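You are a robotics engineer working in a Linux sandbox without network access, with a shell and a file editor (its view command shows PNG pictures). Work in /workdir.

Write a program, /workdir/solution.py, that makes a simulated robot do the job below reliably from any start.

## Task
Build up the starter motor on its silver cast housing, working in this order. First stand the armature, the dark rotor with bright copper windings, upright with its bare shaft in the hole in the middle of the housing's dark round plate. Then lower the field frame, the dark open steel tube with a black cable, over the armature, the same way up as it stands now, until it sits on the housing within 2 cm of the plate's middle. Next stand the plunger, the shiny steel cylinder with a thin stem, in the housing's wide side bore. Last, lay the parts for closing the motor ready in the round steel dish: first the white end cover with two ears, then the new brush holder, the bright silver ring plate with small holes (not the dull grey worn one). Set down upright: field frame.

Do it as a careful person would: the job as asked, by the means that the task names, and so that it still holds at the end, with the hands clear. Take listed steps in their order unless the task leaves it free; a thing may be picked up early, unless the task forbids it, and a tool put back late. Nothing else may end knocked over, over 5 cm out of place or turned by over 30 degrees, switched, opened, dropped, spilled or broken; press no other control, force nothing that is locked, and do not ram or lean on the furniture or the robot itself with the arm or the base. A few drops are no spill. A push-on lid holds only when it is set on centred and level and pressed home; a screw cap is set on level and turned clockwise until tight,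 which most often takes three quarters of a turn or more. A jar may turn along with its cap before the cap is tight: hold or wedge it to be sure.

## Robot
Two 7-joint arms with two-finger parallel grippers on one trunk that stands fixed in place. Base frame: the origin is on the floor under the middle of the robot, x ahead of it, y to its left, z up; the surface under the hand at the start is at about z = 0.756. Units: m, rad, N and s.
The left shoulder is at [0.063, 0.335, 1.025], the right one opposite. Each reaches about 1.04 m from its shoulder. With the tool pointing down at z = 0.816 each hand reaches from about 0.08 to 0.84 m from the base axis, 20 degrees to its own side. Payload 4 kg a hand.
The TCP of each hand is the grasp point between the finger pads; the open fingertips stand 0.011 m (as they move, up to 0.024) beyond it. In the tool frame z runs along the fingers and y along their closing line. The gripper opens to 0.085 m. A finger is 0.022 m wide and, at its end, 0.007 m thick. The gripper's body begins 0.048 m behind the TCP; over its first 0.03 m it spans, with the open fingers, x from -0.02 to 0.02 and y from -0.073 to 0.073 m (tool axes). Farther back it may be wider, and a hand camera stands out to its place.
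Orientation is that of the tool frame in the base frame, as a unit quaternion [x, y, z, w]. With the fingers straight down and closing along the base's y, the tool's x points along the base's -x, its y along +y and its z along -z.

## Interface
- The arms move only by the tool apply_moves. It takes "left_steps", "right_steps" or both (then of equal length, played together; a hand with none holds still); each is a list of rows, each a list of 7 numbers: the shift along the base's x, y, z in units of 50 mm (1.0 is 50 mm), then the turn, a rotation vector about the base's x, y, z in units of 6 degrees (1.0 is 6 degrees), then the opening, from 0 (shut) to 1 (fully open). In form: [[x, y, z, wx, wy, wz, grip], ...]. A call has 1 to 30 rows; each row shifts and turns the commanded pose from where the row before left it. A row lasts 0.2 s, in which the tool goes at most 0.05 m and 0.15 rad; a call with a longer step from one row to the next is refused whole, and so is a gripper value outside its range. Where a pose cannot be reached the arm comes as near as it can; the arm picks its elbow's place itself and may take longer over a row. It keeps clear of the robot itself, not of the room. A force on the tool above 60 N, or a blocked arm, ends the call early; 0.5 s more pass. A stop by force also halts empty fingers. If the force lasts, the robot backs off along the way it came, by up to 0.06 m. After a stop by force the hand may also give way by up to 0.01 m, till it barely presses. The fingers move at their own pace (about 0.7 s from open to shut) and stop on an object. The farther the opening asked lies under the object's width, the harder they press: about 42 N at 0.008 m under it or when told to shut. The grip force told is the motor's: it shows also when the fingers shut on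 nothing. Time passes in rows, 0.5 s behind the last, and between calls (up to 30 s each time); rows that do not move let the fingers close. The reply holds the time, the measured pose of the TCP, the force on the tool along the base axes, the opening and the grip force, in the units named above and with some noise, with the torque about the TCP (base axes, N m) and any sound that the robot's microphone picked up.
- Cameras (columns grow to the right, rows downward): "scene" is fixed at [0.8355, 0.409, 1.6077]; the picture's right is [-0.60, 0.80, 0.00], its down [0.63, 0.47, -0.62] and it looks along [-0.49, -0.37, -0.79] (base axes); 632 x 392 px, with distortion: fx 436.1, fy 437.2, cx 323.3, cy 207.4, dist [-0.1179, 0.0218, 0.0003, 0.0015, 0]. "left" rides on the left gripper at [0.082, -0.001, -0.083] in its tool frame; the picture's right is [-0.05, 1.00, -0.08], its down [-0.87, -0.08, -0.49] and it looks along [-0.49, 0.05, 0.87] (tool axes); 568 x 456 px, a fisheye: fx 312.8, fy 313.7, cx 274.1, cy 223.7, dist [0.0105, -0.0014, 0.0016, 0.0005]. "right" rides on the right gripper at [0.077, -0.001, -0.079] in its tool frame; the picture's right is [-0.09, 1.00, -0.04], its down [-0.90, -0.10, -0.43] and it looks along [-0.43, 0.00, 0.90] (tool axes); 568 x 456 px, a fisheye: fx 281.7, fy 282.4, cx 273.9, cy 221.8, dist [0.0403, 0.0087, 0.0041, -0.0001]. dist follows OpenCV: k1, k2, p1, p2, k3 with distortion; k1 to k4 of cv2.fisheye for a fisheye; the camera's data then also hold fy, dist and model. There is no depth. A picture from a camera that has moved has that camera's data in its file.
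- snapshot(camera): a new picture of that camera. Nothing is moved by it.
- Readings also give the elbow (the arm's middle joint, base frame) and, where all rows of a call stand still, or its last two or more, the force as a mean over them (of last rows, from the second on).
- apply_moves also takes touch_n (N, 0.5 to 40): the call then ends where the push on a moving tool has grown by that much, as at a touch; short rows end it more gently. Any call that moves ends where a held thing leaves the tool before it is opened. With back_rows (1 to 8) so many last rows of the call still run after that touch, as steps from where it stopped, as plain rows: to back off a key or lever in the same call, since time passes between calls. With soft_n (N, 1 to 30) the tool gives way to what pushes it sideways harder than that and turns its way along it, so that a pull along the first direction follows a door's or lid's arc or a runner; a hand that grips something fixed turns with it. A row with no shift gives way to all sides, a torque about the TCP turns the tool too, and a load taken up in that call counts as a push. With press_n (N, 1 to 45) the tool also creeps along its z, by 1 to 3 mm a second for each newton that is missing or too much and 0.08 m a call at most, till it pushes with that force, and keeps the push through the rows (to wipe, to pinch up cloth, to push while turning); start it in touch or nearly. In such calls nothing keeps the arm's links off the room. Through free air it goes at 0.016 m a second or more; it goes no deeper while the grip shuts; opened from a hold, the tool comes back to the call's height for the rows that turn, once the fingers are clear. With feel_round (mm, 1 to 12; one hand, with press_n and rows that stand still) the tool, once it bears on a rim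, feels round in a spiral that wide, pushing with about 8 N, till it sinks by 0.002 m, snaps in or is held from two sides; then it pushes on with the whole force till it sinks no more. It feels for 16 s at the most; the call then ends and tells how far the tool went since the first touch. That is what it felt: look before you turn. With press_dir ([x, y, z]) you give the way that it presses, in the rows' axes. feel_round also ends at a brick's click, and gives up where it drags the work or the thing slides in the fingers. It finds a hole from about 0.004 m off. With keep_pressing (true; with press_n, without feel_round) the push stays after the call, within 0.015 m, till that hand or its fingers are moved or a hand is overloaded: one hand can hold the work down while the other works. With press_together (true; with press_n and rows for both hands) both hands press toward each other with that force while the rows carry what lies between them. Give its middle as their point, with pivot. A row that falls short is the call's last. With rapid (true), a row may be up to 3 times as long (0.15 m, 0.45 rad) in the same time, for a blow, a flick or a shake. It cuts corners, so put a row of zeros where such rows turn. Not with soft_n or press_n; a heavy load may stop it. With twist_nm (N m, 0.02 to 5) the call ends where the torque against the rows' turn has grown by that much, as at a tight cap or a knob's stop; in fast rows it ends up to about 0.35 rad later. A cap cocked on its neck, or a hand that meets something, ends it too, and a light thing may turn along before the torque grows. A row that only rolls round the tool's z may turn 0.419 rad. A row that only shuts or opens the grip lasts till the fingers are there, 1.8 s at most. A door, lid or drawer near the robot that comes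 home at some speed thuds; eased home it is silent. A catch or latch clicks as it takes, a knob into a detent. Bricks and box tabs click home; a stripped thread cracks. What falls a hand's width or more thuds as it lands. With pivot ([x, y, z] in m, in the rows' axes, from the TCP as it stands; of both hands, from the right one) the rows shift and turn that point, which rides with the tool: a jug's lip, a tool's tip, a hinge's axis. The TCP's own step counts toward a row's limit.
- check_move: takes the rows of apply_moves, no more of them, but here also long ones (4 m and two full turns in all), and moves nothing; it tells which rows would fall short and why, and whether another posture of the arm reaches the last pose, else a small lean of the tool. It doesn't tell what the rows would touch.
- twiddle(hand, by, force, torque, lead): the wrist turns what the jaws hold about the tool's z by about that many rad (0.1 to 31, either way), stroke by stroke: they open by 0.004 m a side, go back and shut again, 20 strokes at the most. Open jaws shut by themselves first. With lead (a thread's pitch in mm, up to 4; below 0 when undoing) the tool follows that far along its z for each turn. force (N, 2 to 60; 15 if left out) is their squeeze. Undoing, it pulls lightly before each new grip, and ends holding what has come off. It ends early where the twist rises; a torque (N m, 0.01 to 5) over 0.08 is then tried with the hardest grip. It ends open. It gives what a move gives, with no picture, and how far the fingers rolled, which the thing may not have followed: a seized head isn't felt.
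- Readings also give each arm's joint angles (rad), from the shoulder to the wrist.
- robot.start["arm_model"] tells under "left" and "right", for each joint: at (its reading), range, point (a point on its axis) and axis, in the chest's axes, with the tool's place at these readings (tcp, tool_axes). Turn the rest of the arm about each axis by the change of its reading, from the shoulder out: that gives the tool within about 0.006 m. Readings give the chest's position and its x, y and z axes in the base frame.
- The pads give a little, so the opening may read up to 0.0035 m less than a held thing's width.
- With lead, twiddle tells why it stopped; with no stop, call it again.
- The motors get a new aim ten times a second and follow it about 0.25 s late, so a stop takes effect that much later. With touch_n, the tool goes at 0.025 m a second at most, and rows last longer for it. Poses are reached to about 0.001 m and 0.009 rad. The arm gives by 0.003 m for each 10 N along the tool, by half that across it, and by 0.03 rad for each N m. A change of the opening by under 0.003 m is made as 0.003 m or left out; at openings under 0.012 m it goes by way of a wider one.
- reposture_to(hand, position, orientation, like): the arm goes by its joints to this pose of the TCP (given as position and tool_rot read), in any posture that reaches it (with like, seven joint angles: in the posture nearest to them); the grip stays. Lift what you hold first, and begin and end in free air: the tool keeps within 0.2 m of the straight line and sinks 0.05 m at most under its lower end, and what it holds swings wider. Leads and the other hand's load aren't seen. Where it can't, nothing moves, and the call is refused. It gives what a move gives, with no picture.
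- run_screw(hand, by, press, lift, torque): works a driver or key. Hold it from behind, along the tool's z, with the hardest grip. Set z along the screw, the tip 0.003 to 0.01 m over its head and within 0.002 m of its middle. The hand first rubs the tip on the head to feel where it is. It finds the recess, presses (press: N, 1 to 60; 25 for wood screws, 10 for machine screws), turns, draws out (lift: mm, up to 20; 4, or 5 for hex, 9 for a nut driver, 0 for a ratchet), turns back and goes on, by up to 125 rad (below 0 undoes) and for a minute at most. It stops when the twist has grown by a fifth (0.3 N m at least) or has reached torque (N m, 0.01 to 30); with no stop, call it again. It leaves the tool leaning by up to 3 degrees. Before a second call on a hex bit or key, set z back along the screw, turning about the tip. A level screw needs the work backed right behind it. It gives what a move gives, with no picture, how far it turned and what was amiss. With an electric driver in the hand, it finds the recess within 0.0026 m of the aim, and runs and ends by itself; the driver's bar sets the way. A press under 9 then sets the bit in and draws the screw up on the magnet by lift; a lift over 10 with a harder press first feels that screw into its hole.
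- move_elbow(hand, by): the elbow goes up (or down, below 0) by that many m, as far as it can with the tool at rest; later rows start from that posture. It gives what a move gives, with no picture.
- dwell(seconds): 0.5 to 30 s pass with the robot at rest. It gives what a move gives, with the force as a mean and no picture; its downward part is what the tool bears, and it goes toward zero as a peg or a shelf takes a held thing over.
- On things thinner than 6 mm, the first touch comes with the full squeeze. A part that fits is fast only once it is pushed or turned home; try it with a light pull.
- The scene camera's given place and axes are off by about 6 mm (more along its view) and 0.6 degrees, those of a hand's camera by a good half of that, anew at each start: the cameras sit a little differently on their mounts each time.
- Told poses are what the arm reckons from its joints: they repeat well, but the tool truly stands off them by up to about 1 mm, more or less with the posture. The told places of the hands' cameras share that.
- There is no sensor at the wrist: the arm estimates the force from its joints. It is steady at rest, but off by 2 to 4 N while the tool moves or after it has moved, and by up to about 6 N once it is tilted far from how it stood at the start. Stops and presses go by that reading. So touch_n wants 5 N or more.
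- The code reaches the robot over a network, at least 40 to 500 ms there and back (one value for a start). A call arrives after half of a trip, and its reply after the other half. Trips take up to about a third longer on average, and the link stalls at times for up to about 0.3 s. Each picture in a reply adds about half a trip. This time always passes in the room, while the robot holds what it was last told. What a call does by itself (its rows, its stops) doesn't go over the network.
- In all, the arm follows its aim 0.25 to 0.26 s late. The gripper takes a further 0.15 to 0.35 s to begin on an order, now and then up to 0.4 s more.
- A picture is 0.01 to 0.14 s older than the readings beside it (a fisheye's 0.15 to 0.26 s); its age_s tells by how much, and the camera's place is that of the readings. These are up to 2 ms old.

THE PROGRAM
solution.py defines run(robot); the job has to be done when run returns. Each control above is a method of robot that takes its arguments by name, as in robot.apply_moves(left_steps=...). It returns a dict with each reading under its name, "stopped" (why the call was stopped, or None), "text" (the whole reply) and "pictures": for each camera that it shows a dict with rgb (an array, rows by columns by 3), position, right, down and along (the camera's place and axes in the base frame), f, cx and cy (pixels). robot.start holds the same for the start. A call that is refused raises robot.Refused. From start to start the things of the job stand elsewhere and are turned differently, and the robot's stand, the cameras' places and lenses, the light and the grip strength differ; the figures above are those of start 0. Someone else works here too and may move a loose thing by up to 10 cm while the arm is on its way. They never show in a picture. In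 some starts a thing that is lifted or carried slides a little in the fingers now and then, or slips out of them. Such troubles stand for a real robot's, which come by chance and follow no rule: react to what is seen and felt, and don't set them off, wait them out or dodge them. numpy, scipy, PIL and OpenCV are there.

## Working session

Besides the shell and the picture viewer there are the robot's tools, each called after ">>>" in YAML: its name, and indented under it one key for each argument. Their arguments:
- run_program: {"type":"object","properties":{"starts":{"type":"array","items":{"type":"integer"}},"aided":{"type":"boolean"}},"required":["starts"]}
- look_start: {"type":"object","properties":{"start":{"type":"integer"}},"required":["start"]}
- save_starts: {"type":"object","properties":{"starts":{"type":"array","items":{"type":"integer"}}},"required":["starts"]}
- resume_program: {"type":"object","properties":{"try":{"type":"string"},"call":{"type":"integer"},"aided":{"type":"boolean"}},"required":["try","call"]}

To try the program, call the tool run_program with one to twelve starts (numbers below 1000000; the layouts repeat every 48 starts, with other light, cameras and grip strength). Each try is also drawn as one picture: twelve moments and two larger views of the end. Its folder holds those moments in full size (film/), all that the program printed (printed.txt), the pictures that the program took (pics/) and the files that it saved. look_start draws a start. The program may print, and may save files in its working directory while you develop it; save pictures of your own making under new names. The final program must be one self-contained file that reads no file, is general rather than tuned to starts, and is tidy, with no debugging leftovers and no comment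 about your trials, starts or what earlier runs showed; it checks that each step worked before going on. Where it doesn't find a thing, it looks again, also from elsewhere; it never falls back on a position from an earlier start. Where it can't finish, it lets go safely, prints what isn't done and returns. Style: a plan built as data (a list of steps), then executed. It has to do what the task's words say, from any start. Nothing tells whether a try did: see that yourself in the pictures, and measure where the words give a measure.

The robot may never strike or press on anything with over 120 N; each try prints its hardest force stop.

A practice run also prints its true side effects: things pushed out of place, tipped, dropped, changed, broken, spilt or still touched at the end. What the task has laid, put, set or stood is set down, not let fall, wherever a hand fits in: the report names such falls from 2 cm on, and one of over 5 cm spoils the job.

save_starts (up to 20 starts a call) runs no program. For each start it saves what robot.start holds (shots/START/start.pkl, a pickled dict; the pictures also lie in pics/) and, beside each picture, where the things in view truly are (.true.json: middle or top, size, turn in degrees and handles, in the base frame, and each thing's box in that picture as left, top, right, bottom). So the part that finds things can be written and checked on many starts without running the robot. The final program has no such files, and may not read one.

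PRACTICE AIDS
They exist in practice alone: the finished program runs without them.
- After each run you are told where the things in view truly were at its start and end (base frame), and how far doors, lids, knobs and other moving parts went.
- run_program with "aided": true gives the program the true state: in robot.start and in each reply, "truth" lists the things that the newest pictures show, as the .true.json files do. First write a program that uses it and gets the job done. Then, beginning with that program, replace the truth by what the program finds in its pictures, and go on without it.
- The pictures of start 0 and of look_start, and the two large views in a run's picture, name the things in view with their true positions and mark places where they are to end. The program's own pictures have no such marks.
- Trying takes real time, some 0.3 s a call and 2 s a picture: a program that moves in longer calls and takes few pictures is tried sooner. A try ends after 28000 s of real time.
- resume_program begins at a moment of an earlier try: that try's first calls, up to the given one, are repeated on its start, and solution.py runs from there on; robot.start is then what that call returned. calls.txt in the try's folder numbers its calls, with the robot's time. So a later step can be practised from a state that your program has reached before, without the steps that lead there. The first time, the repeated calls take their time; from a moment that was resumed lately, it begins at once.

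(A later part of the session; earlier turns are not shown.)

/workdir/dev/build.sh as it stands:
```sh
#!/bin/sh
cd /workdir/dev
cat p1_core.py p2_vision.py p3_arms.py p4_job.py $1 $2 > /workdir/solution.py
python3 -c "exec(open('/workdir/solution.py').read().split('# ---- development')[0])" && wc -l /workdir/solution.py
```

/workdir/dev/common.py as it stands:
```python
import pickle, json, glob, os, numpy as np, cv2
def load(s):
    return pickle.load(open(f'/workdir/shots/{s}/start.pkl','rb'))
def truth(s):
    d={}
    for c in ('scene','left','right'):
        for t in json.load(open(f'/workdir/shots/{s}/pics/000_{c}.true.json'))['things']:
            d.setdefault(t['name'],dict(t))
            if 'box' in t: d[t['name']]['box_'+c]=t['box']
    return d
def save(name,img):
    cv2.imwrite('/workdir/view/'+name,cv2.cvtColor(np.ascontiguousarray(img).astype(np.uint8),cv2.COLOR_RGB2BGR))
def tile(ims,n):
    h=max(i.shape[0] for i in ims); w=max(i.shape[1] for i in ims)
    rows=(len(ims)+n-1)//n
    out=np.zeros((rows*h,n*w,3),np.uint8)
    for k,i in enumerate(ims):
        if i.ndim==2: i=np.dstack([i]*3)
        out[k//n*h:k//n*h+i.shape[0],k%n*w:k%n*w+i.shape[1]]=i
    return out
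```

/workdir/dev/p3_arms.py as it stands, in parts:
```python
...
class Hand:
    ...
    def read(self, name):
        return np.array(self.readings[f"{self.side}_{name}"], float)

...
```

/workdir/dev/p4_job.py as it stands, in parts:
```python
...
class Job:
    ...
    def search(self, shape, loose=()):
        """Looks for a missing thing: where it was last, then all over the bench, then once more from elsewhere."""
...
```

```bash
cd /workdir/dev; sed -n 301,600p p4_job.py; cat p9_debug.py
```

```text
                    options += [(grip.cost + cost + more, hand, grip, side, posture) for more, posture in placings[:3]]
        return [option[1:] for option in sorted(options, key=lambda option: option[0])]

    # Handling

    def approach(self, step):
        """Brings a hand to above the part; gives the hand, its grip and the side that it comes from."""
        self.withdraw(*self.hands)
        for hand, grip, side, posture in self.grips(step)[:30]:
            hover, *path = grip.path(side, self.scene.places[step.part], self.scene.bench)
            onward, hand.opening = [*path, path[-1].shifted(HOVER)], grip.opening
            if posture:
                put = step.goal(self.scene.places, posture) @ grip.tool(side)
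                onward += [put.shifted(step.stroke * MM * UP), put]
            if self.travel(hand, hover, onward):
                return hand, grip, side
        raise Trouble(f"neither hand can take the {step.part.name} where it is")

    def take(self, step):
        hand, grip, side = self.approach(step)
        self.confirm(step.part, [hand.look()])
        hover, goal, *arc = grip.path(side, self.scene.places[step.part], self.scene.bench)
        hand.grip = grip
        self.tried.append(goal)
        self.scene.forget(step.part)
        hand.go(hover.shifted((goal.at - hover.at) / 4), speed=0.06)
        if hand.feel(goal, force=10):
            raise Trouble(f"the fingers met something on their way to the {step.part.name}")
        hand.go(goal, speed=0.02)
        hand.close_on(step.part)
        if arc:
            hand.go(*arc, speed=0.05)
            self.scene.missed[step.part] = arc[-1] @ grip.tool(side).inverse()
        hand.hold = hand.pose.inverse() @ self.scene.missed[step.part]
        hand.go(hand.pose.shifted(0.03 * UP), speed=0.025)
        hand.part, hand.source = step.part, self.scene.missed.pop(step.part)
        if not hand.holds:
            raise Trouble(f"the {step.part.name} did not come along")
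        if not grip.fits(hand.width):
            self.lower(hand, hand.source.at[2])
            self.release(hand)
            raise Trouble(f"the {step.part.name} has slid off its grip")
        return hand

    def centre(self, hand, goal, tolerance):
        """Brings the foot of the held part to goal, correcting what the arm misses by."""
        hand.go(goal @ hand.hold.inverse(), speed=0.04)
        for _ in range(5):
            miss = (goal.at - hand.load.at) * [1, 1, 0]
            if length(miss) < tolerance:
                break
            hand.go(hand.pose.shifted(miss), speed=0.02)

    def sight(self, step, hand):
        """Measures anew where the seat is and how the part is held over it."""
        views = [hand.look()] + ([hand.other.look()] if step.close_fit else [])
        self.confirm(step.seat, views)
        self.scene.anchor(views, step.seat)
        self.measure_hold(hand, views)
        if step.pilot:
            axes = turn(UP, bearing(hand.load.at - views[1].pose.at))
            pose, share = fit(step.pilot, hand.load, views[1:], SIDEWAYS, self.scene.others(step.part), axes)
            if share > LIKELY:
                hand.hold = hand.pose.inverse() @ pose

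    def line_up(self, step, hand, posture):
        """Brings the held part to straight above its goal, by sight; gives that goal.

        A part that keeps swinging back when it is righted is left as it hangs.
        """
        for righting in (True, True, False):
            self.sight(step, hand)
            goal, part = step.goal(self.scene.places, posture), hand.load
            over = Pose(goal.at + step.stroke * MM * UP, goal.axes if righting else part.axes)
            if hand.feel(over @ hand.hold.inverse(), force=12):  # it hangs lower in the fingers than it seemed
                hand.hold = hand.pose.inverse() @ hand.load.at_height(over.at[2] - 6 * MM)
            self.centre(hand, over, 0.5 * MM if step.close_fit else MM)
            if part.near(goal.at_height(part.at[2]), 0.005, 1.5 if step.close_fit else 4):
                break
        return goal

    def bring(self, step, hand):
        """Carries the held part to above its seat; gives the posture that it has there."""
        for _, posture in self.placings(step, hand, hand.hold, hand.grip.opening):
            tool = step.goal(self.scene.places, posture) @ hand.hold.inverse()
            if self.travel(hand, tool.shifted((step.stroke + HEADROOM) * MM * UP), onward=[tool]):
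                if not hand.grip.fits(hand.width):
                    break
                hand.claims = [tool, tool.shifted(HOVER)]
                return posture
        self.set_back(hand)
        raise Trouble(f"the {step.part.name} could not be brought to the {step.seat.name} as it was held")

    def lower(self, hand, level):
        """Lowers the held part till it rests; gives how far its foot is above level then."""
        for above, speed in ((6 * MM, 0.02), (-14 * MM, 0.006)):
            way = hand.load.at[2] - level - above
            if way > 0 and hand.feel(hand.pose.shifted(-way * UP), 6, speed):
                return hand.load.at[2] - level
        raise Trouble(f"the {hand.part.name} finds nothing to rest on")

    def leaning(self, hand, over):
        """The better way to lean the held part along the closing line, where it cannot swing; and its pose then."""
        ways = heading(bearing(hand.pose.axes[:, 1]) + np.array([0, 180]))
        leans = [(way, over.turned(turn(np.cross(UP, way), 11), over.at).shifted(-3 * MM * way)) for way in ways]
        return min(leans, key=lambda lean: self.scene.cost(hand, lean[1] @ hand.hold.inverse(), hand.width))

    def lean_in(self, hand, over):
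        """Finds the hole under a held shaft: leant, so that its low edge dips in and the hole's wall centres it."""
        way, leant = self.leaning(hand, over)
        self.centre(hand, leant, 0.5 * MM)
        hand.feel(hand.pose.shifted(-12 * MM * UP), 6, speed=0.006)
        hand.go(hand.pose.shifted((8 * way - 1.3 * UP) * MM), speed=0.006)
        hand.go(over.at_height(hand.load.at[2] - 1.5 * MM) @ hand.hold.inverse(), speed=0.03)

    def put(self, step, hand):
        posture = self.bring(step, hand)
        goal = step.goal(self.scene.places, posture)
        if step.pilot:
            hand.claims.append(self.leaning(hand, hand.load)[1] @ hand.hold.inverse())
        if step.close_fit:
            self.watch(hand.other, (hand.load.at + goal.at) / 2, np.outer((1, -1), hand.pose.axes[:, 1]))
        for tries, nudge in enumerate(NUDGES):
            outside = hand.load.at[2] > goal.at[2] + 0.85 * step.stroke * MM
            if outside:
                goal = self.line_up(step, hand, posture)
            else:
                self.measure_hold(hand, self.views_of(step.seat))
            axes = hand.load.axes if outside or tries % 3 else goal.axes
            aim = Pose(goal.at + step.nudge * MM * nudge, axes).at_height(hand.load.at[2])
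            if outside and step.pilot:
                self.lean_in(hand, aim)
            elif tries:
                self.centre(hand, aim, 0.5 * MM)
            enough = step.proud * (1 if tries < 5 else 2.5) * MM
            if enough < self.lower(hand, goal.at[2]) < 0.01 and step.spiral:
                hand.spiral(step.spiral)
            if hand.load.at[2] < goal.at[2] + enough:
                return
            hand.go(hand.pose.shifted(8 * MM * UP), speed=0.02)
        raise Trouble(f"the {step.part.name} does not go down into its seat")

    def balance(self, step, hand):
        """Sets the part down anew till it stays up between eased fingers, each time more to where it sank."""
        squeeze, across = hand.opening, hand.pose.axes[:, 1]
        goal = step.goal_near(self.scene.places, hand.load)
        for _ in range(10):
            self.centre(hand, goal.shifted(6 * MM * UP), 0.4 * MM)
            self.lower(hand, goal.at[2])
            before = hand.look()
            hand.set_opening(hand.width + 7 * MM, rows=9)
            sag = before.drift(hand.look(), hand.load.along(0.8 * step.part.height), step.part.radius) @ across
            if abs(sag) < 2.2 * MM:
                return
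            hand.set_opening(squeeze)
            goal = goal.shifted(((hand.load.at - goal.at) @ across / 2 + 0.7 * MM * np.sign(sag)) * across)

    def release(self, hand):
        """Opens the fingers, first by a little, and takes them clear: up, or back if they lie flat or catch."""
        if hand.part:
            self.scene.missed[hand.part], self.let_go = hand.load, hand.load.along(hand.part.height / 2)[2]
        opening = np.clip(hand.width + 0.02, hand.grip.opening, Hand.OPEN)
        hand.part, hand.grip, hand.claims = None, None, []
        hand.set_opening(min(hand.width + 0.004, opening - 0.004))
        hand.set_opening(opening)
        backward = hand.pose @ Pose(-HOVER)
        if backward.z[2] > -0.35 or hand.feel(hand.pose.shifted(HOVER), force=10, speed=0.025):
            hand.go(backward, speed=0.06)

    def set_back(self, hand):
        """Sets the held part down where it came from."""
        self.withdraw(hand.other)
        self.travel(hand, (hand.source @ hand.hold.inverse()).shifted(HOVER), least=-0.015)
        self.lower(hand, hand.source.at[2])
        self.release(hand)

    def turn_over(self, step, giver):
        """Passes a part that lay upside down to the other hand, which sets it on a free spot the right way up."""
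        scene, taker, grip = self.scene, giver.other, step.grips[0]
        offer = Pose(np.array([0.48, 0.0, scene.bench + 0.38]), attitude(-90 * giver.sign, -90))
        tool = max(map(grip.tool, ALL_ROUND), key=lambda tool: (offer @ giver.hold @ tool).axes[2, 0])
        taker.opening = grip.opening
        if not (self.travel(giver, offer) and self.travel(taker, giver.load @ tool @ Pose(-HOVER))):
            self.set_back(giver)
            raise Trouble(f"the hands cannot meet to turn the {step.part.name} over")
        self.measure_hold(giver, [hand.look() for hand in self.hands])
        taker.grip = grip
        taker.feel(giver.load @ tool, force=8)
        taker.close_on(step.part)
        taker.part, taker.hold, giver.part = step.part, taker.pose.inverse() @ giver.load, None
        taker.source = Pose(scene.free_spot(taker), attitude(0) @ taker.hold.axes)
        self.release(giver)
        self.set_back(taker)

    def unsnag(self, step):
        """Sets the snag a little aside if it stands on the part's cable, which would carry it off."""
        cable = self.scene.places[step.part].balls(step.part.lumps)[:, :3]
        away = min((self.scene.places[step.snag].at - cable) * [1, 1, 0], key=length)
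        if length(away) < step.snag.radius + 0.008:
            hand = self.take(next(other for other in PLAN if other.part is step.snag))
            hand.source = hand.source.shifted((step.snag.radius + 0.02) * unit(away) - away)
            self.set_back(hand)
            self.search(step.snag)

    def find(self, step):
        """Finds whatever has gone missing."""
        held = [hand.part for hand in self.hands]
        for shape in (*HOUSING, *self.scene.missed, step.seat):
            if shape is not step.part and shape not in self.scene.places:
                self.search(shape)
        if step.part not in (*self.scene.places, *held):
            self.search(step.part, self.seatings(step))

    def attempt(self, step):
        self.withdraw(*(hand for hand in self.hands if not hand.part))
        if step.snag and step.part in self.scene.places:
            self.unsnag(step)
        hand = next((hand for hand in self.hands if hand.part), None) or self.take(step)
        if hand.grip.aside:
            self.turn_over(step, hand)
            return
        self.put(step, hand)
        if step.fork:
            self.balance(step, hand)
        self.release(hand)
        self.scene.settle(step.part, self.views_of(step.seat), loose=self.seatings(step), least=LIKELY)

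    def in_seat(self, step, lenient):
        """Whether the part is in its seat, neatly unless lenient, and has not fallen there."""
        if step.part not in self.scene.places:
            return False
        fall = self.let_go - self.scene.places[step.part].along(step.part.height / 2)[2]
        return step.error(self.scene.places) < (3 if lenient else 1) and fall < 0.02

    def carry_out(self, step):
        """Works at the step till the part is seen to be in its seat."""
        settings = 0
        for count in range(ATTEMPTS + 1):
            try:
                self.find(step)
                if self.in_seat(step, lenient=settings >= 4 or count == ATTEMPTS):
                    self.scene.seats[step.part] = step.seat
                    return
                if count < ATTEMPTS:
                    self.attempt(step)
                    settings += 1
            except Trouble as trouble:
                print(f"{step.words}: {trouble}")
                for hand in self.hands:
                    if hand.grip and not hand.holds:
                        self.release(hand)
                    elif hand.part and hand.part is not step.part:
                        self.set_back(hand)
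        raise Impasse(f"it did not work in {ATTEMPTS} attempts")

    def clear(self):
        """Sets down what is still held and takes the hands away."""
        for hand in self.hands:
            if hand.part:
                self.set_back(hand)
        self.withdraw(*self.hands)


def run(robot):
    job, open_steps = Job(robot), list(PLAN)
    try:
        job.survey()
        while open_steps:
            job.carry_out(open_steps[0])
            print("done:", open_steps.pop(0).words)
    except (Trouble, Impasse) as trouble:
        print("giving up:", trouble)
    try:
        job.clear()
    except Trouble as trouble:
        print("the hands are not clear:", trouble)
    for step in open_steps:
        print("not done:", step.words)


# ---- development logging
import pickle, time as _time, traceback
np.set_printoptions(precision=1, suppress=True, linewidth=200)
_LOG = open('log.txt', 'w'); _D = {'views': [], 'job': None}
def _log(*a):
    j = _D['job']; print(f"{j.hands[0].readings['t']:6.1f}" if j else '', *a, file=_LOG, flush=True)
def _p(p): return f"{p.at*1000} z{p.z*57.3} x{bearing(p.axes[:,0]):.0f}"
_N = {'armature': 'armature', 'field frame': 'field frame', 'plunger': 'solenoid plunger', 'end cover': 'end cover', 'brush holder': 'brush holder', 'dish': 'steel parts dish', 'housing': 'field frame seat', 'side bore': 'drive housing', 'grease tin': 'grease tin'}
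def _truth(*shapes):
    T = {t['name']: t for t in _D['job'].hands[0].readings.get('truth', [])}
    for s in shapes:
        if _N[s.name] in T: _log('      TRUTH', *[v for k, v in T[_N[s.name]].items() if k in ('name', 'centre', 'top', 'yaw', 'tilt', 'foot_top_z')])
def _wrap(owner, name, after=None, before=None):
    f = getattr(owner, name, None) if owner else globals().get(name)
    if f is None: return
    def g(*a, **k):
        if before: before(*a, **k)
        t = _time.process_time(); r = f(*a, **k); _D['dt'] = _time.process_time() - t
        if after: after(r, *a, **k)
        return r
    setattr(owner, name, g) if owner else globals().__setitem__(name, g)
_FITS = []
def _shares(shape):
    s = sorted((round(q, 2) for sh, q in _FITS if sh is shape), reverse=True)[:6]; _FITS.clear(); return s
def _look(v, h):
    v.n = len(_D['views']); j = _D['job']
    _D['views'].append((v, {s.name: (p.at, p.axes) for s, p in j.scene.others()}))
    _log('   look', v.n, h.side)
def _play(r, h, rows, **k):
    snd = [h.readings.pop(x) for x in list(h.readings) if 'sound' in x or 'heard' in x]
    _log('      ', h.side[0], len(rows), 'T' if k else ' ', _p(h.pose), 'F', h.read('wrist_force'), f'w{h.width*1000:.1f} e{length(h.joints(h.pose)[0]-h.read("elbow"))*100:.0f}/{(h.read("elbow")[2]-.756)*100:.0f}', ('foot ' + _p(h.pose @ h.hold)) if h.part else '', ('touch' if 'as was asked' in r else r) if r else '', *snd)
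_wrap(Job, '__init__', lambda r, j, robot: _D.update(job=j))
_wrap(None, 'fit', lambda r, sh, *a, **k: _FITS.append((sh, r[1])))
_wrap(None, 'adjust_bundle', lambda r, V: _log('bundle', len(r[1]), r[0][:7].mean(0)*1000, r[0][7:].mean(0)*1000))
_wrap(Hand, 'look', _look)
_wrap(View, 'drift', lambda r, *a: (_log('   drift', r * 1000), _truth(PLUNGER)))
_wrap(Hand, 'play', _play)
_wrap(Hand, 'reaches', lambda r, h, *g: r or _log('   NOREACH', h.side, _p(g[-1]), h.strain(g[-1])*100, _D['why'][:260]))
_wrap(Scene, 'route', lambda r, s, h, g, *a: r or _log('   NOROUTE', h.side, _p(g)))
_wrap(Job, 'survey', lambda r, j: _log('bench', j.scene.bench))
_wrap(Job, 'search', None, lambda j, sh, *a: _log('SEARCH', sh.name))
_wrap(Job, 'confirm', lambda r, j, sh, *a: (_log('   confirm', sh.name, _shares(sh), (j.scene.places[sh].at - _D['b'].at)*1000), _truth(sh)), lambda j, sh, *a: (_FITS.clear(), _D.update(b=j.scene.places[sh])))
_wrap(Job, 'measure_hold', lambda r, j, h, v: (_log('   hold', _p(_D['b']), '->', _p(h.hold), _shares(h.part)), _truth(h.part)), lambda j, h, v: (_FITS.clear(), _D.update(b=h.hold)))
_wrap(Job, 'sight', lambda r, j, st, h: st.pilot and _log('   pilot', h.load.at*1000 - (h.pose @ _D['h']).at*1000, _shares(SHAFT), 'seat', j.scene.places[PLATE].at*1000))
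_wrap(Job, 'measure_hold', lambda r, j, h, v: _D.update(h=h.hold))
_wrap(Hand, 'unwind', lambda r, h: _log('   look unwind', h.side, _D['q'].astype(int), np.degrees(h.read('joint angles')).astype(int)), lambda h: _D.update(q=np.degrees(h.read('joint angles'))))
_wrap(Scene, 'settle', lambda r, s, sh, *a, **k: (_log('settle', sh.name, r and _p(s.places[sh]), _shares(sh), f"{_D['dt']:.1f}s"), _truth(sh)), lambda *a, **k: _FITS.clear())
_wrap(Step, 'error', lambda r, st, pl: r < 6 and _log('ERROR', st.part.name, round(r, 2)))
def _save(j, st):
    n = PLAN.index(st); _log('STEP', n, st.part.name, 'call', _D['calls'])
    pickle.dump(dict(bench=j.scene.bench, free=j.scene.free, pail=j.scene.pail, places={s.name: (p.at, p.axes) for s, p in j.scene.others()}, corr=[(h.correction.at, h.correction.axes) for h in j.hands], model=j.hands[0].readings['arm_model'], t=j.hands[0].readings['t']), open(f'state{n}.pkl', 'wb'))
_wrap(Job, 'carry_out', None, _save)
_wrap(Job, 'in_seat', lambda r, j, st, lenient: j.let_go and st.part in j.scene.places and st.error(j.scene.places) < 3 and _log('   fall', round(1000 * (j.let_go - j.scene.places[st.part].along(st.part.height / 2)[2]))))
_wrap(Job, 'approach', lambda r, j, st: _log('GRIP', st.part.name, r[0].side, r[1].height, r[1].pitch, r[2], _p(j.scene.places[st.part] @ r[1].tool(r[2], 0)), f"{_D['dt']:.1f}s"))
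_wrap(Trouble, '__init__', lambda r, e, *a: _log('TROUBLE', *a, *[h.load.at * 1000 for h in _D['job'].hands if h.part], [round(q, 2) for _, q in _FITS[-1:]]))
_run = run
class _Counted:
    def __init__(s, r): s._r = r; _D['calls'] = 0
    def __getattr__(s, n):
        f = getattr(s._r, n)
        if n in ('start', 'Refused'): return f
        def g(**k): _D['calls'] += 1; r = f(**k); _D['why'] = ' '.join(str(r.get('text')).split()); return r
        return g
def run(robot):
    try:
        _run(_Counted(robot))
    except Exception:
        _log(traceback.format_exc()); print(traceback.format_exc()[-600:])
    finally:
        _log('END')
        pickle.dump({'bench': _D['job'].scene.bench, 'views': [(v.side, v.pose.at, v.pose.axes, np.packbits(v.clear > .5), pl) for v, pl in _D['views']]}, open('views.pkl', 'wb'))
```

```bash
cd /workdir/dev; cat sum.sh moves.sh resume.sh x_resume.py; ls -d /workdir/runs/* /workdir/tries/* 2>/dev/null | tail -5; f=$(ls -d /workdir/*/055_start305); awk '/STEP 1/,/STEP 2/' $f/log.txt | cut -c1-220 | tail -60
```

```text
#!/bin/sh
# sum.sh RUN_startS : key lines
grep -v '^ *[0-9.]* *[lr] ' /workdir/runs/$1/log.txt | awk '/bench/{p=1} p' | grep -v "look${2:-\\|TRUTH}" | sed 's/  */ /g; s/\[ /[/g' | cut -c1-150
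#!/bin/sh
# moves.sh RUN t0 t1
awk -v a=$2 -v b=$3 '$1>=a && $1<=b' /workdir/runs/$1/log.txt | sed 's/  */ /g; s/\[ /[/g; s/ \([lr] [0-9]* T*\) *\[.* F\(.*foot\)/ \1 F\2/' | cut -c1-150
#!/bin/sh
# resume.sh RUN step laststep
cd /workdir/dev; ./build.sh p9_debug.py x_resume.py; echo "_STATE, _LAST = '/workdir/runs/$1/state$2.pkl', $3" >> ../solution.py; grep "STEP $2" ../runs/$1/log.txt

def _resume(robot):
    S = pickle.load(open(_STATE, 'rb')); n = int(_STATE[-5])
    robot.start['arm_model'] = S['model']
    robot.start['pictures'] = {s: robot.snapshot(camera=s)['pictures'][s] for s in ('left','right')}
    by = {s.name: s for s in SHAPES}
    def survey(j):
        j.scene.bench, j.scene.free, j.scene.pail = S['bench'], S['free'], S['pail']
        j.scene.places = {by[k]: Pose(*p) for k, p in S['places'].items()}
        for h, c in zip(j.hands, S['corr']): h.correction = Pose(*c)
        _log('bench', j.scene.bench)
    Job.survey = survey
    del PLAN[_LAST + 1:]
    _run0(robot)
_run0, _run = _run, _resume
/workdir/runs/056_start7
/workdir/runs/056_start8
/workdir/runs/057_start301
/workdir/runs/058_start301
/workdir/runs/059_start301
 236.9        l 3   [ 544.7 -193.5 1125.1] z[ 32.5 -27.1 -38.6] x-40 F [  1.9   1.3 -12.8] w77.5 e1/65 foot [ 547.  -196.5 1015.4] z[-0.1 -0.2 57.3] x-90 
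 238.4        l 3   [ 546.  -193.5 1125.1] z[ 32.5 -27.1 -38.6] x-40 F [  1.9   1.1 -13.1] w77.5 e1/65 foot [ 548.3 -196.5 1015.4] z[-0.1 -0.2 57.3] x-90 
 244.6        l 44 T [ 546.3 -193.2 1036.1] z[ 32.5 -27.6 -38.2] x-39 F [ 2.6  0.2 -7.9] w77.2 e2/63 foot [ 548.3 -198.   926.5] z[ 0.1  0.8 57.3] x-90 touch
 246.8        l 6   [ 544.7 -192.4 1038.4] z[ 32.3 -27.2 -38.7] x-40 F [  1.    1.  -14.3] w77.2 e2/63 foot [ 546.1 -196.   928.7] z[ 0.4  0.2 57.3] x-90 
 248.7        l 5   [ 546.8 -193.4 1044.7] z[ 32.5 -27.3 -38.4] x-40 F [  0.6   1.6 -13.3] w77.2 e2/64 foot [ 549.  -197.2  935. ] z[-0.   0.3 57.3] x-90 
 248.7    look 22 left
 248.7    look 23 right
 248.7    hold [-78.5   1.4  76.6] z[ 42.3  -0.2 -38.6] x61 -> [-75.1   0.4  83. ] z[ 39.3  -0.1 -41.7] x59 [0.78, 0.77, 0.68, 0.66, 0.59, 0.56]
 254.5        l 5   [ 539.1 -189.1 1044.1] z[ 32.8 -27.5 -38.1] x-40 F [  1.7   1.2 -13.8] w77.2 e2/64 foot [ 547.8 -197.5  932.8] z[-3.6  3.4 57.1] x-90 
 256.2        l 4   [ 538.5 -187.2 1044.6] z[ 32.8 -27.5 -38.1] x-40 F [  1.6   1.  -14.1] w77.2 e2/64 foot [ 547.2 -195.6  933.3] z[-3.6  3.4 57.1] x-90 
 261.7        l 23 T [ 541.  -189.2  959.1] z[ 32.9 -27.5 -38. ] x-40 F [  5.8  -4.  -17. ] w76.7 e4/61 foot [ 550.1 -197.4  847.9] z[-3.8  3.4 57.1] x-90 touch
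 263.8        l 6   [ 540.6 -188.4  965.8] z[ 32.9 -27.4 -38.1] x-40 F [  6.3  -4.8 -17.3] w76.7 e4/62 foot [ 549.7 -196.4  854.5] z[-3.8  3.2 57.1] x-90 
 263.8    look 24 left
 263.8    look 25 right
 263.8    hold [-75.1   0.4  83. ] z[ 39.3  -0.1 -41.7] x59 -> [-74.7   0.5  83.8] z[ 39.   -0.1 -41.9] x58 [0.74, 0.7, 0.7, 0.69, 0.66, 0.64]
 268.3        l 3   [ 539.2 -187.8  966.6] z[ 33.  -27.3 -38.1] x-40 F [  7.3  -4.1 -17.1] w76.7 e4/62 foot [ 549.2 -196.2  855.1] z[-4.2  3.4 57. ] x-90 
 270.0        l 4   [ 537.9 -189.3  966.7] z[ 33.  -27.4 -38. ] x-40 F [  7.4  -3.2 -16.7] w76.7 e4/62 foot [ 547.9 -198.   855.2] z[-4.2  3.5 57. ] x-90 
 271.6        l 3   [ 537.6 -189.3  966.7] z[ 32.9 -27.5 -38. ] x-40 F [  7.3  -3.5 -16.4] w76.7 e4/62 foot [ 547.5 -198.1  855.2] z[-4.2  3.6 57. ] x-90 
 273.1        l 3   [ 536.9 -188.5  967.3] z[ 32.8 -27.6 -38. ] x-40 F [  7.   -4.2 -16.2] w76.7 e4/62 foot [ 546.7 -197.5  855.9] z[-4.1  3.7 57. ] x-90 
 274.6        l 3   [ 538.6 -188.7  967.1] z[ 32.9 -27.5 -38. ] x-40 F [  6.6  -4.4 -16.3] w76.7 e4/62 foot [ 548.3 -197.5  855.6] z[-4.1  3.6 57. ] x-90 
 276.3        l 4 T [ 539.3 -189.4  961.9] z[ 33.  -27.6 -37.9] x-40 F [  6.   -4.  -16.1] w76.7 e4/61 foot [ 549.3 -198.6  850.5] z[-4.2  3.8 57. ] x-90 touch
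 278.5        l 6   [ 537.9 -188.2  968.2] z[ 32.9 -27.6 -37.9] x-40 F [  4.8  -4.9 -15.8] w76.7 e4/62 foot [ 547.7 -197.3  856.8] z[-4.1  3.7 57. ] x-90 
 278.5    look 26 left
 278.5    look 27 right
 278.5    hold [-74.7   0.5  83.8] z[ 39.   -0.1 -41.9] x58 -> [-73.6   0.4  85.4] z[ 38.4  -0.1 -42.5] x58 [0.66, 0.62, 0.62, 0.62, 0.61, 0.6]
 284.2        l 5   [ 544.8 -192.6  970.1] z[ 29.3 -24.6 -42.6] x-40 F [ -0.4  -1.8 -15.5] w76.7 e1/61 foot [ 546.2 -194.5  857.4] z[ 0.3  0.  57.3] x-90 
 286.0        l 4   [ 546.6 -193.1  970.3] z[ 29.3 -24.7 -42.6] x-40 F [ -0.9  -1.9 -15.3] w76.7 e1/61 foot [ 547.9 -195.3  857.6] z[ 0.4  0.2 57.3] x-90 
 287.6        l 3   [ 546.9 -193.1  970.3] z[ 29.2 -24.8 -42.6] x-40 F [ -1.1  -2.1 -15.6] w76.7 e1/61 foot [ 547.9 -195.4  857.6] z[ 0.5  0.2 57.3] x-90 
 289.3        l 4 T [ 547.5 -193.6  955.3] z[ 29.4 -24.6 -42.6] x-40 F [ -1.2  -2.2 -15. ] w76.7 e1/61 foot [ 549.1 -195.7  842.6] z[ 0.2  0.1 57.3] x-90 
 292.4        l 18 T [ 547.9 -194.   950.8] z[ 29.3 -24.7 -42.6] x-40 F [  0.   -1.2 -10.4] w76.7 e1/60 foot [ 549.2 -196.2  838.1] z[ 0.4  0.2 57.3] x-90 touch
 294.7        l 4   [ 549.1 -193.1  952.2] z[ 29.4 -24.6 -42.6] x-40 F [3.1 2.6 2.2] w81.3 e1/60  
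 297.6        l 4   [ 546.7 -193.5  945.9] z[ 29.3 -24.6 -42.6] x-40 F [1.4 1.4 2.1] w85.3 e1/60  
 301.1        l 13 T [ 547.7 -192.9 1011.5] z[ 29.3 -24.6 -42.6] x-40 F [1.6 0.2 0.3] w85.3 e1/62  
 301.1    look 28 left
 301.1    look 29 right
 301.1 settle field frame [ 543.9 -203.   834.6] z[ 9.1 10.5 55.6] x-89 [0.52, 0.5, 0.49, 0.48, 0.47, 0.4] 0.6s
 301.1 ERROR field frame 1.76
 301.1 ERROR field frame 1.76
 301.1    fall 6
 307.8        r 17   [ 393.4 -534.8 1135.2] z[  0.    0.  -57.3] x0 F [ 0.3 -1.5 -1.3] w85.3 e1/68  
 309.0    look unwind right [-21  10  13  78  -2  91  34] [-21  10  13  78  -2  91  34]
 315.2        l 24   [ 391.1  535.2 1134.5] z[  0.2   0.1 -57.3] x-0 F [-0.4  1.1  1. ] w85.3 e2/68  
 315.2    look unwind left [-12  10  24  79  -4  90  37] [-12  10  24  79  -4  90  37]
 320.6        r 15   [ 561.6 -182.2 1015.9] z[ 12.   14.1 -54.2] x50 F [-1.1 -1.4 -0.3] w85.3 e2/66  
 320.6 GRIP field frame right 116 -33 140 [ 561.6 -182.7  950.8] z[ 11.9  14.3 -54.2] x50 1.1s
 320.6    look 30 right
 320.6 TROUBLE the field frame is not where it was [0.37]
 320.6 SEARCH field frame
 325.2        r 11   [ 511.7 -287.7 1071.7] z[ 18.5  31.9 -43.9] x60 F [-2.2 -2.1 -1. ] w85.3 e5/68  
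 325.2    look 31 right
 331.2        r 18   [ 627.7 -246.5 1076.8] z[  0.1  -0.  -57.3] x-30 F [ 0.7 -1.7 -0.4] w85.3 e1/60  
 331.2    look 32 right
 338.2        r 24   [ 519.1 -106.1 1077. ] z[ -0.2   0.1 -57.3] x120 F [ 1.1 -0.8 -0.1] w85.3 e6/63  
 338.2    look 33 right
 338.2 settle grease tin [ 717.5 -511.   754. ] z[ 0.  -0.  57.3] x0 [0.91, 0.9, 0.9, 0.9, 0.9, 0.9] 0.3s
 338.2 settle field frame [ 550.  -197.1  838.2] z[ 1.   2.1 57.3] x-87 [0.7, 0.56, 0.53, 0.52, 0.49, 0.47] 3.3s
 338.2 ERROR field frame 0.3
 338.2 ERROR field frame 0.3
 338.2    fall 0
 338.2 STEP 2 plunger call 141
```

```bash
cd /workdir/dev; cat > t51.py <<'E'
import glob,re,sys
for f in sorted(glob.glob('/workdir/runs/0[45]*/log.txt')):
    L=open(f).read().split('\n')
    b=[l for l in L if 'bench' in l]
    if not b: continue
    bench=float(b[0].split()[-1])*1000
    try:
        i=[k for k,l in enumerate(L) if 'STEP 1' in l][0]; j=[k for k,l in enumerate(L) if 'STEP 2' in l][0]
    except IndexError: continue
    out=[]
    for l in L[i:j]:
        m=re.search(r'foot \[\s*(\S+)\s+(\S+)\s+(\S+?)\s*\]',l)
        if m and ('touch' in l or 'felt' in l or 'went' in l): out.append(round(float(m.group(3))-bench-82,1))
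    s=[l for l in L[i:j] if 'settle field' in l]
    print(f.split('/')[3],out, re.sub(' +',' ',s[-1][26:90]) if s else '', round(bench+82,1))
E
python3 t51.py
```

```text
045_start129 [72.5, 72.1, 67.6, 73.2, 16.6, 6.7] [ 549.2 -180.9 841.8] z[-0.8 2.9 57.2] x-75 [0.61, 0.42, 0.41, 841.1
045_start130 [3.8] [554.3 -89. 843.5] z[-0.4 1.7 57.3] x-75 [0.68, 0.48, 0.47, 0. 844.4
045_start131 [-0.3] [ 606.9 -153.8 834.2] z[-0.4 0.7 57.3] x-45 [0.79, 0.55, 0.53, 834.5
045_start132 [3.9] [611.4 -83.9 839.3] z[ 0.7 2.1 57.3] x-179 [0.74, 0.53, 0.52, 0 839.5
045_start134 [4.2, 2.0] [ 617. -128.8 844.9] z[ 0.5 0.9 57.3] x-60 [0.74, 0.47, 0.45, 846.1
045_start135 [1.4] [ 556.4 -142.6 851.8] z[ 0.1 -1.7 57.3] x15 [0.9, 0.55, 0.44, 0 850.5
045_start136 [4.4] [557.3 -30.8 839.3] z[-2.6 2.7 57.2] x-60 [0.75, 0.46, 0.46, 0. 838.7
045_start137 [-0.0] [597.4 -39.1 843.8] z[ 0.9 1.2 57.3] x-60 [0.77, 0.46, 0.46, 0. 843.3
046_start135 []  850.5
047_start129 [4.4] [ 547.9 -174. 841.9] z[ 0.7 2. 57.3] x-77 [0.63, 0.5, 0.44,  841.1
047_start139 [1.2] [ 549.3 -141.3 834.9] z[ 1.4 -1. 57.3] x-75 [0.66, 0.41, 0.39, 834.8
047_start140 [4.2] [ 613.7 -125. 839.4] z[ 0.6 0.9 57.3] x-179 [0.77, 0.5, 0.48, 840.3
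047_start141 [3.3, 3.8] [561.6 -25.8 845.6] z[ 0.6 0.9 57.3] x-57 [0.85, 0.51, 0.44, 0. 844.4
047_start142 [8.6] [540.1 -34.8 836.8] z[ 0.1 0.4 57.3] x-74 [0.75, 0.51, 0.51, 0. 834.5
047_start143 [0.6] [ 590.2 -128.2 834.6] z[ 0.1 0.8 57.3] x-15 [0.72, 0.5, 0.49,  835.4
052_start246 [-1.3] [ 568. -129.3 850.6] z[ 0.1 1. 57.3] x-180 [0.81, 0.57, 0.51 849.5
052_start290 [81.3, -0.6] [ 597.1 -187.4 837.4] z[ 1.1 4.4 57.1] x-90 [0.75, 0.4, 0.39,  837.4
052_start291 [68.1, 0.1] [626.5 -44.8 842.5] z[-1.2 -1.3 57.3] x-75 [0.65, 0.46, 0.46, 0. 841.1
052_start292 [4.9, 0.6] [ 539.3 -193.3 847.5] z[ 1.2 -0.8 57.3] x-87 [0.59, 0.55, 0.45, 847.4
052_start293 [-83.2, -3.7] [ 578.3 -118.9 833.6] z[-0.4 0.1 57.3] x15 [0.71, 0.48, 0.46,  835.7
052_start295 [74.0, 74.2, 70.8, 73.8, 1.0] [532.5 -44. 849.8] z[ 0.8 0.2 57.3] x45 [0.8, 0.54, 0.51, 0.47 848.8
052_start296 [150.7, 3.6] [ 604. -172.7 843.1] z[-0.9 -3. 57.2] x1 [0.69, 0.57, 0.48, 0 845.9
052_start298 [-0.5] [ 593.6 -127.8 846.1] z[ 0.3 1. 57.3] x-0 [0.7, 0.51, 0.46, 0 848.2
052_start300 [-0.4] [ 568.4 -113.8 844.6] z[ 0.3 1. 57.3] x15 [0.78, 0.55, 0.46,  845.1
053_start288 [-63.5, -63.5]  838.1
054_start288 [-62.7, -62.5, -62.3]  838.1
055_start302 [2.3] [ 544.4 -109.9 841.1] z[ 1.4 -0.7 57.3] x-75 [0.7, 0.45, 0.43,  837.8
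055_start303 [0.1] [ 575.1 -167.9 838.3] z[ 0.2 0.7 57.3] x-30 [0.73, 0.54, 0.46, 839.0
055_start304 [-0.2] [ 573.9 -176.5 848.4] z[ 0.1 -2.2 57.3] x-30 [0.78, 0.54, 0.53, 847.3
055_start305 [90.5, 11.9, 14.5, 2.1] [ 550. -197.1 838.2] z[ 1. 2.1 57.3] x-87 [0.7, 0.56, 0.53,  836.0
055_start306 [1.3] [607.6 -92.1 838.2] z[-0.2 0.4 57.3] x15 [0.84, 0.52, 0.45, 0.4 837.4
055_start307 [-4.7] [ 542.6 -107.9 847.2] z[ 1. 1.2 57.3] x-75 [0.79, 0.48, 0.46, 845.5
055_start308 [0.4] [ 544.2 -153.1 840.2] z[ 1. -0. 57.3] x-90 [0.77, 0.46, 0.44, 840.9
055_start309 [4.1] [ 599.1 -222.5 843.6] z[ 0. 1.2 57.3] x165 [0.81, 0.49, 0.47, 842.4
055_start310 [89.9, 2.8] [ 535.1 -134.4 837.5] z[ 0.6 -0.7 57.3] x-75 [0.74, 0.45, 0.45, 837.5
055_start311 [-0.8] [549.3 -98.6 845.2] z[ 1.7 0.4 57.3] x60 [0.83, 0.56, 0.54, 0.4 845.2
055_start312 [4.9, 3.2] [ 544.9 -146.9 836.2] z[ 0.8 0.7 57.3] x-74 [0.7, 0.43, 0.43,  837.0
```

```bash
cd /workdir/runs; ls 055_start305 055_start305/pics | head -40; cat 055_start305/printed.txt; cat ../dev/ends.py; for r in 055_start309 055_start312 047_start141 047_start142; do echo $r; awk '/STEP 1/,/STEP 2/' $r/log.txt | tail -14 | sed 's/  */ /g' | cut -c1-330; done
```

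```text
055_start305:
calls.txt
film
film.png
log.txt
pics
printed.txt
solution.py
state0.pkl
state1.pkl
state2.pkl
state3.pkl
state4.pkl
views.pkl

055_start305/pics:
000_left.json
000_left.png
000_right.json
000_right.png
000_scene.json
000_scene.png
006_left.json
006_left.png
009_left.json
009_left.png
012_left.json
012_left.png
014_left.json
014_left.png
017_left.json
017_left.png
019_left.json
019_left.png
022_left.json
022_left.png
029_right.json
029_right.png
031_right.json
031_right.png
done: stand the armature in the hole of the housing's plate
lower the field frame over the armature: the field frame is not where it was
done: lower the field frame over the armature
done: stand the plunger in the side bore
done: lay the end cover in the dish
done: lay the new brush holder in the dish
import sys
from common import *
ims=[]
for d in sorted(glob.glob(f'/workdir/runs/{int(sys.argv[1]):03d}_*')):
    f=sorted(glob.glob(d+'/film/*.png'))[-1]
    im=cv2.imread(f)[...,::-1];h,w=im.shape[:2]
    im=cv2.resize(im[int(.1*h):int(.95*h),int(.3*w):int(.78*w)],(350,390),interpolation=cv2.INTER_CUBIC).copy()
    cv2.putText(im,d.split('_')[-1],(5,16),0,.55,(255,255,0),2);ims.append(im)
save('a.png',tile(ims,5 if len(ims)<=10 else 4))
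055_start309
 261.4 l 3 [ 599.5 -217.2 1132.1] z[ 32.3 -23.3 -41.2] x-35 F [ 1.6 2. -18.4] w78.7 e4/61 foot [ 601. -219.8 1022.5] z[ 0.3 -0.1 57.3] x165 
 272.4 l 44 T [ 599.3 -216.7 956.2] z[ 32.3 -23.3 -41.2] x-35 F [ 1. 1.3 -17.7] w78.7 e5/57 foot [ 600.8 -219.3 846.6] z[ 0.3 -0.1 57.3] x165 
 274.7 l 16 T [ 599.8 -217.2 956.1] z[ 32.5 -23.5 -40.9] x-35 F [ 2.4 0.9 -12.1] w78.7 e5/57 foot [ 601.8 -220.4 846.5] z[ 0.1 0.3 57.3] x165 touch
 291.7 l 3 T [ 594. -218.6 954.9] z[ 33.4 -22.7 -40.7] x-36 F [ 7.8 2.1 -9.7] w78.5 e6/57 foot [ 597.7 -220.3 845.3] z[-0.8 -0.5 57.3] x165 
 294.1 l 4 [ 594.3 -218.2 955.2] z[ 33.3 -22.6 -40.8] x-36 F [ 2.5 3.7 -0.8] w81.1 e6/57 
 297.0 l 4 [ 593.1 -217.9 949. ] z[ 32.9 -23.1 -40.8] x-36 F [ 1.6 2.6 -1.8] w85.2 e5/57 
 300.5 l 14 T [ 588.1 -219.6 1009.8] z[ 32.8 -22.9 -41. ] x-36 F [ 1.2 2.1 -3.1] w85.2 e5/59 
 300.5 look 28 left
 300.5 look 29 right
 300.5 settle field frame [ 599.1 -222.5 843.6] z[ 0. 1.2 57.3] x165 [0.81, 0.49, 0.47, 0.47, 0.47, 0.46] 0.5s
 300.5 ERROR field frame 0.24
 300.5 ERROR field frame 0.24
 300.5 fall 2
 300.5 STEP 2 plunger call 127
055_start312
 254.1 l 4 [ 541.1 -138.3 954.7] z[ 29.8 -28.5 -39.8] x-45 F [ 4.8 -2.5 -17.3] w76.6 e0/63 foot [ 546.8 -142.9 843.8] z[-2.7 1.7 57.2] x-74 
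 254.9 l 1 T [ 541.4 -139. 954.4] z[ 29.9 -28.5 -39.7] x-45 F [ 4.3 -2.1 -16.8] w76.6 e0/63 foot [ 547.3 -143.6 843.6] z[-2.8 1.8 57.2] x-74 
 256.9 l 18 T [ 541. -140.2 951. ] z[ 29.9 -28.7 -39.6] x-45 F [ 3.7 -1.4 -12.4] w76.6 e0/63 foot [ 547.1 -145.1 840.2] z[-2.9 1.9 57.2] x-75 touch
 268.3 l 3 T [ 547.9 -145.5 948. ] z[ 29.7 -28.5 -39.9] x-45 F [-4.2 5.8 -7.6] w76.6 e0/62 foot [ 553.4 -149.9 837.1] z[-2.6 1.7 57.2] x-74 
 271.1 l 4 [ 547. -145.5 945.1] z[ 30.1 -28.8 -39.4] x-45 F [-1.5 -0.3 1. ] w80.8 e0/62 
 272.9 l 4 [ 547.1 -145.3 945. ] z[ 30. -28.9 -39.3] x-45 F [-1.5 -0.3 0.9] w85.1 e0/62 
 276.3 l 14 T [ 549. -149.6 1009.7] z[ 30.1 -28.8 -39.4] x-45 F [ 0.7 -0.1 -0.1] w85.1 e1/64 
 276.3 look 24 left
 276.3 look 25 right
 276.3 settle field frame [ 544.9 -146.9 836.2] z[ 0.8 0.7 57.3] x-74 [0.7, 0.43, 0.43, 0.42, 0.4, 0.39] 0.6s
 276.3 ERROR field frame 0.26
 276.3 ERROR field frame 0.26
 276.3 fall 1
 276.3 STEP 2 plunger call 116
047_start141
 230.8 l 1 T [560.7 -19.5 965.1] z[ 34. -26.4 -37.8] x-37 F [ 1.6 -1.7 -15.1] w76.8 e3/65 foot [562.1 -24.1 850.5] z[-0. 0.4 57.3] x-57 
 232.7 l 17 T [561.2 -19.3 962.8] z[ 34.1 -26.4 -37.7] x-36 F [ 2.4 -0.9 -8.7] w76.8 e3/65 foot [562.7 -24.2 848.2] z[-0.1 0.6 57.3] x-57 touch
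 249.4 l 3 T [564.2 -23. 960.5] z[ 33.2 -25.4 -39.2] x-37 F [-7.5 3.6 -4.4] w76.8 e2/65 foot [563. -24.9 845.8] z[ 1.2 -0.9 57.3] x-57 
 253.2 l 4 [559.9 -20.5 956.7] z[ 33.6 -25.6 -38.8] x-37 F [0.8 0.8 0.9] w80.7 e2/65 
 255.0 l 4 [559.8 -20.4 956.5] z[ 33.6 -25.6 -38.8] x-37 F [1. 0.6 0.9] w85.2 e2/65 
 257.4 l 9 [ 568.9 -22.4 1020.8] z[ 33.6 -25.6 -38.8] x-37 F [ 1.5 0.8 -0.1] w85.2 e2/66 
 258.9 l 4 [ 559.6 -21.2 1021.7] z[ 33.6 -25.6 -38.8] x-37 F [1.8 0.8 1.6] w85.2 e2/67 
 258.9 look 24 left
 258.9 look 25 right
 258.9 settle field frame [561.6 -25.8 845.6] z[ 0.6 0.9 57.3] x-57 [0.85, 0.51, 0.44, 0.43, 0.43, 0.42] 0.5s
 258.9 TRUTH field frame [0.568, -0.03, 0.912] -37.0 0 [0.845, 0.98]
 258.9 ERROR field frame 0.14
 258.9 fall 0
 258.9 STEP 2 plunger call 111
047_start142
 252.3 l 3 [ 539.6 -32.9 1123.8] z[ 38.6 -17.6 -38.5] x-25 F [ -2.5 -1.4 -15.1] w78.5 e1/68 foot [ 541.4 -32.8 1015.4] z[-0.2 0. 57.3] x-75 
 263.3 l 44 T [539.5 -32.6 951.5] z[ 38.7 -17.8 -38.3] x-25 F [ -3.2 -1. -16.6] w77.9 e10/63 foot [541.7 -32.8 843.1] z[-0.4 0.2 57.3] x-75 touch
 280.9 l 3 T [537.8 -35. 944.3] z[ 39.1 -17.1 -38.2] x-25 F [ 5.6 3.3 -5.6] w77.5 e11/62 foot [540.6 -34.6 835.9] z[-0.7 -0.1 57.3] x-74 
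 284.7 l 4 [537.5 -33.7 942.3] z[ 38.7 -17.7 -38.4] x-25 F [-1.5 -1. 2.1] w81.2 e11/63 
 286.3 l 4 [537.4 -33.6 942.2] z[ 38.7 -17.7 -38.4] x-25 F [-1.7 -1.2 2.1] w85.1 e11/63 
 288.7 l 9 [ 533.3 -40.2 1005.4] z[ 38.7 -17.7 -38.4] x-25 F [-3.4 -1.2 -1. ] w85.1 e6/66 
 290.1 l 4 [ 537.4 -33.3 1006.5] z[ 38.7 -17.6 -38.4] x-25 F [-4.5 -1.6 0.9] w85.1 e6/66 
 290.1 look 26 left
 290.1 look 27 right
 290.1 settle field frame [540.1 -34.8 836.8] z[ 0.1 0.4 57.3] x-74 [0.75, 0.51, 0.51, 0.5, 0.47, 0.47] 0.5s
 290.1 TRUTH field frame [0.546, -0.04, 0.903] -50.0 0 [0.835, 0.97]
 290.1 ERROR field frame 0.24
 290.1 fall -1
 290.1 STEP 2 plunger call 133
```

```bash
cd /workdir/dev; awk 'length>120' p[1-4]*.py; ./build.sh p9_debug.py; python3 -m pyflakes ../solution.py 2>&1 | head
```

```text
1613 /workdir/solution.py
python3.13: No module named pyflakes
```

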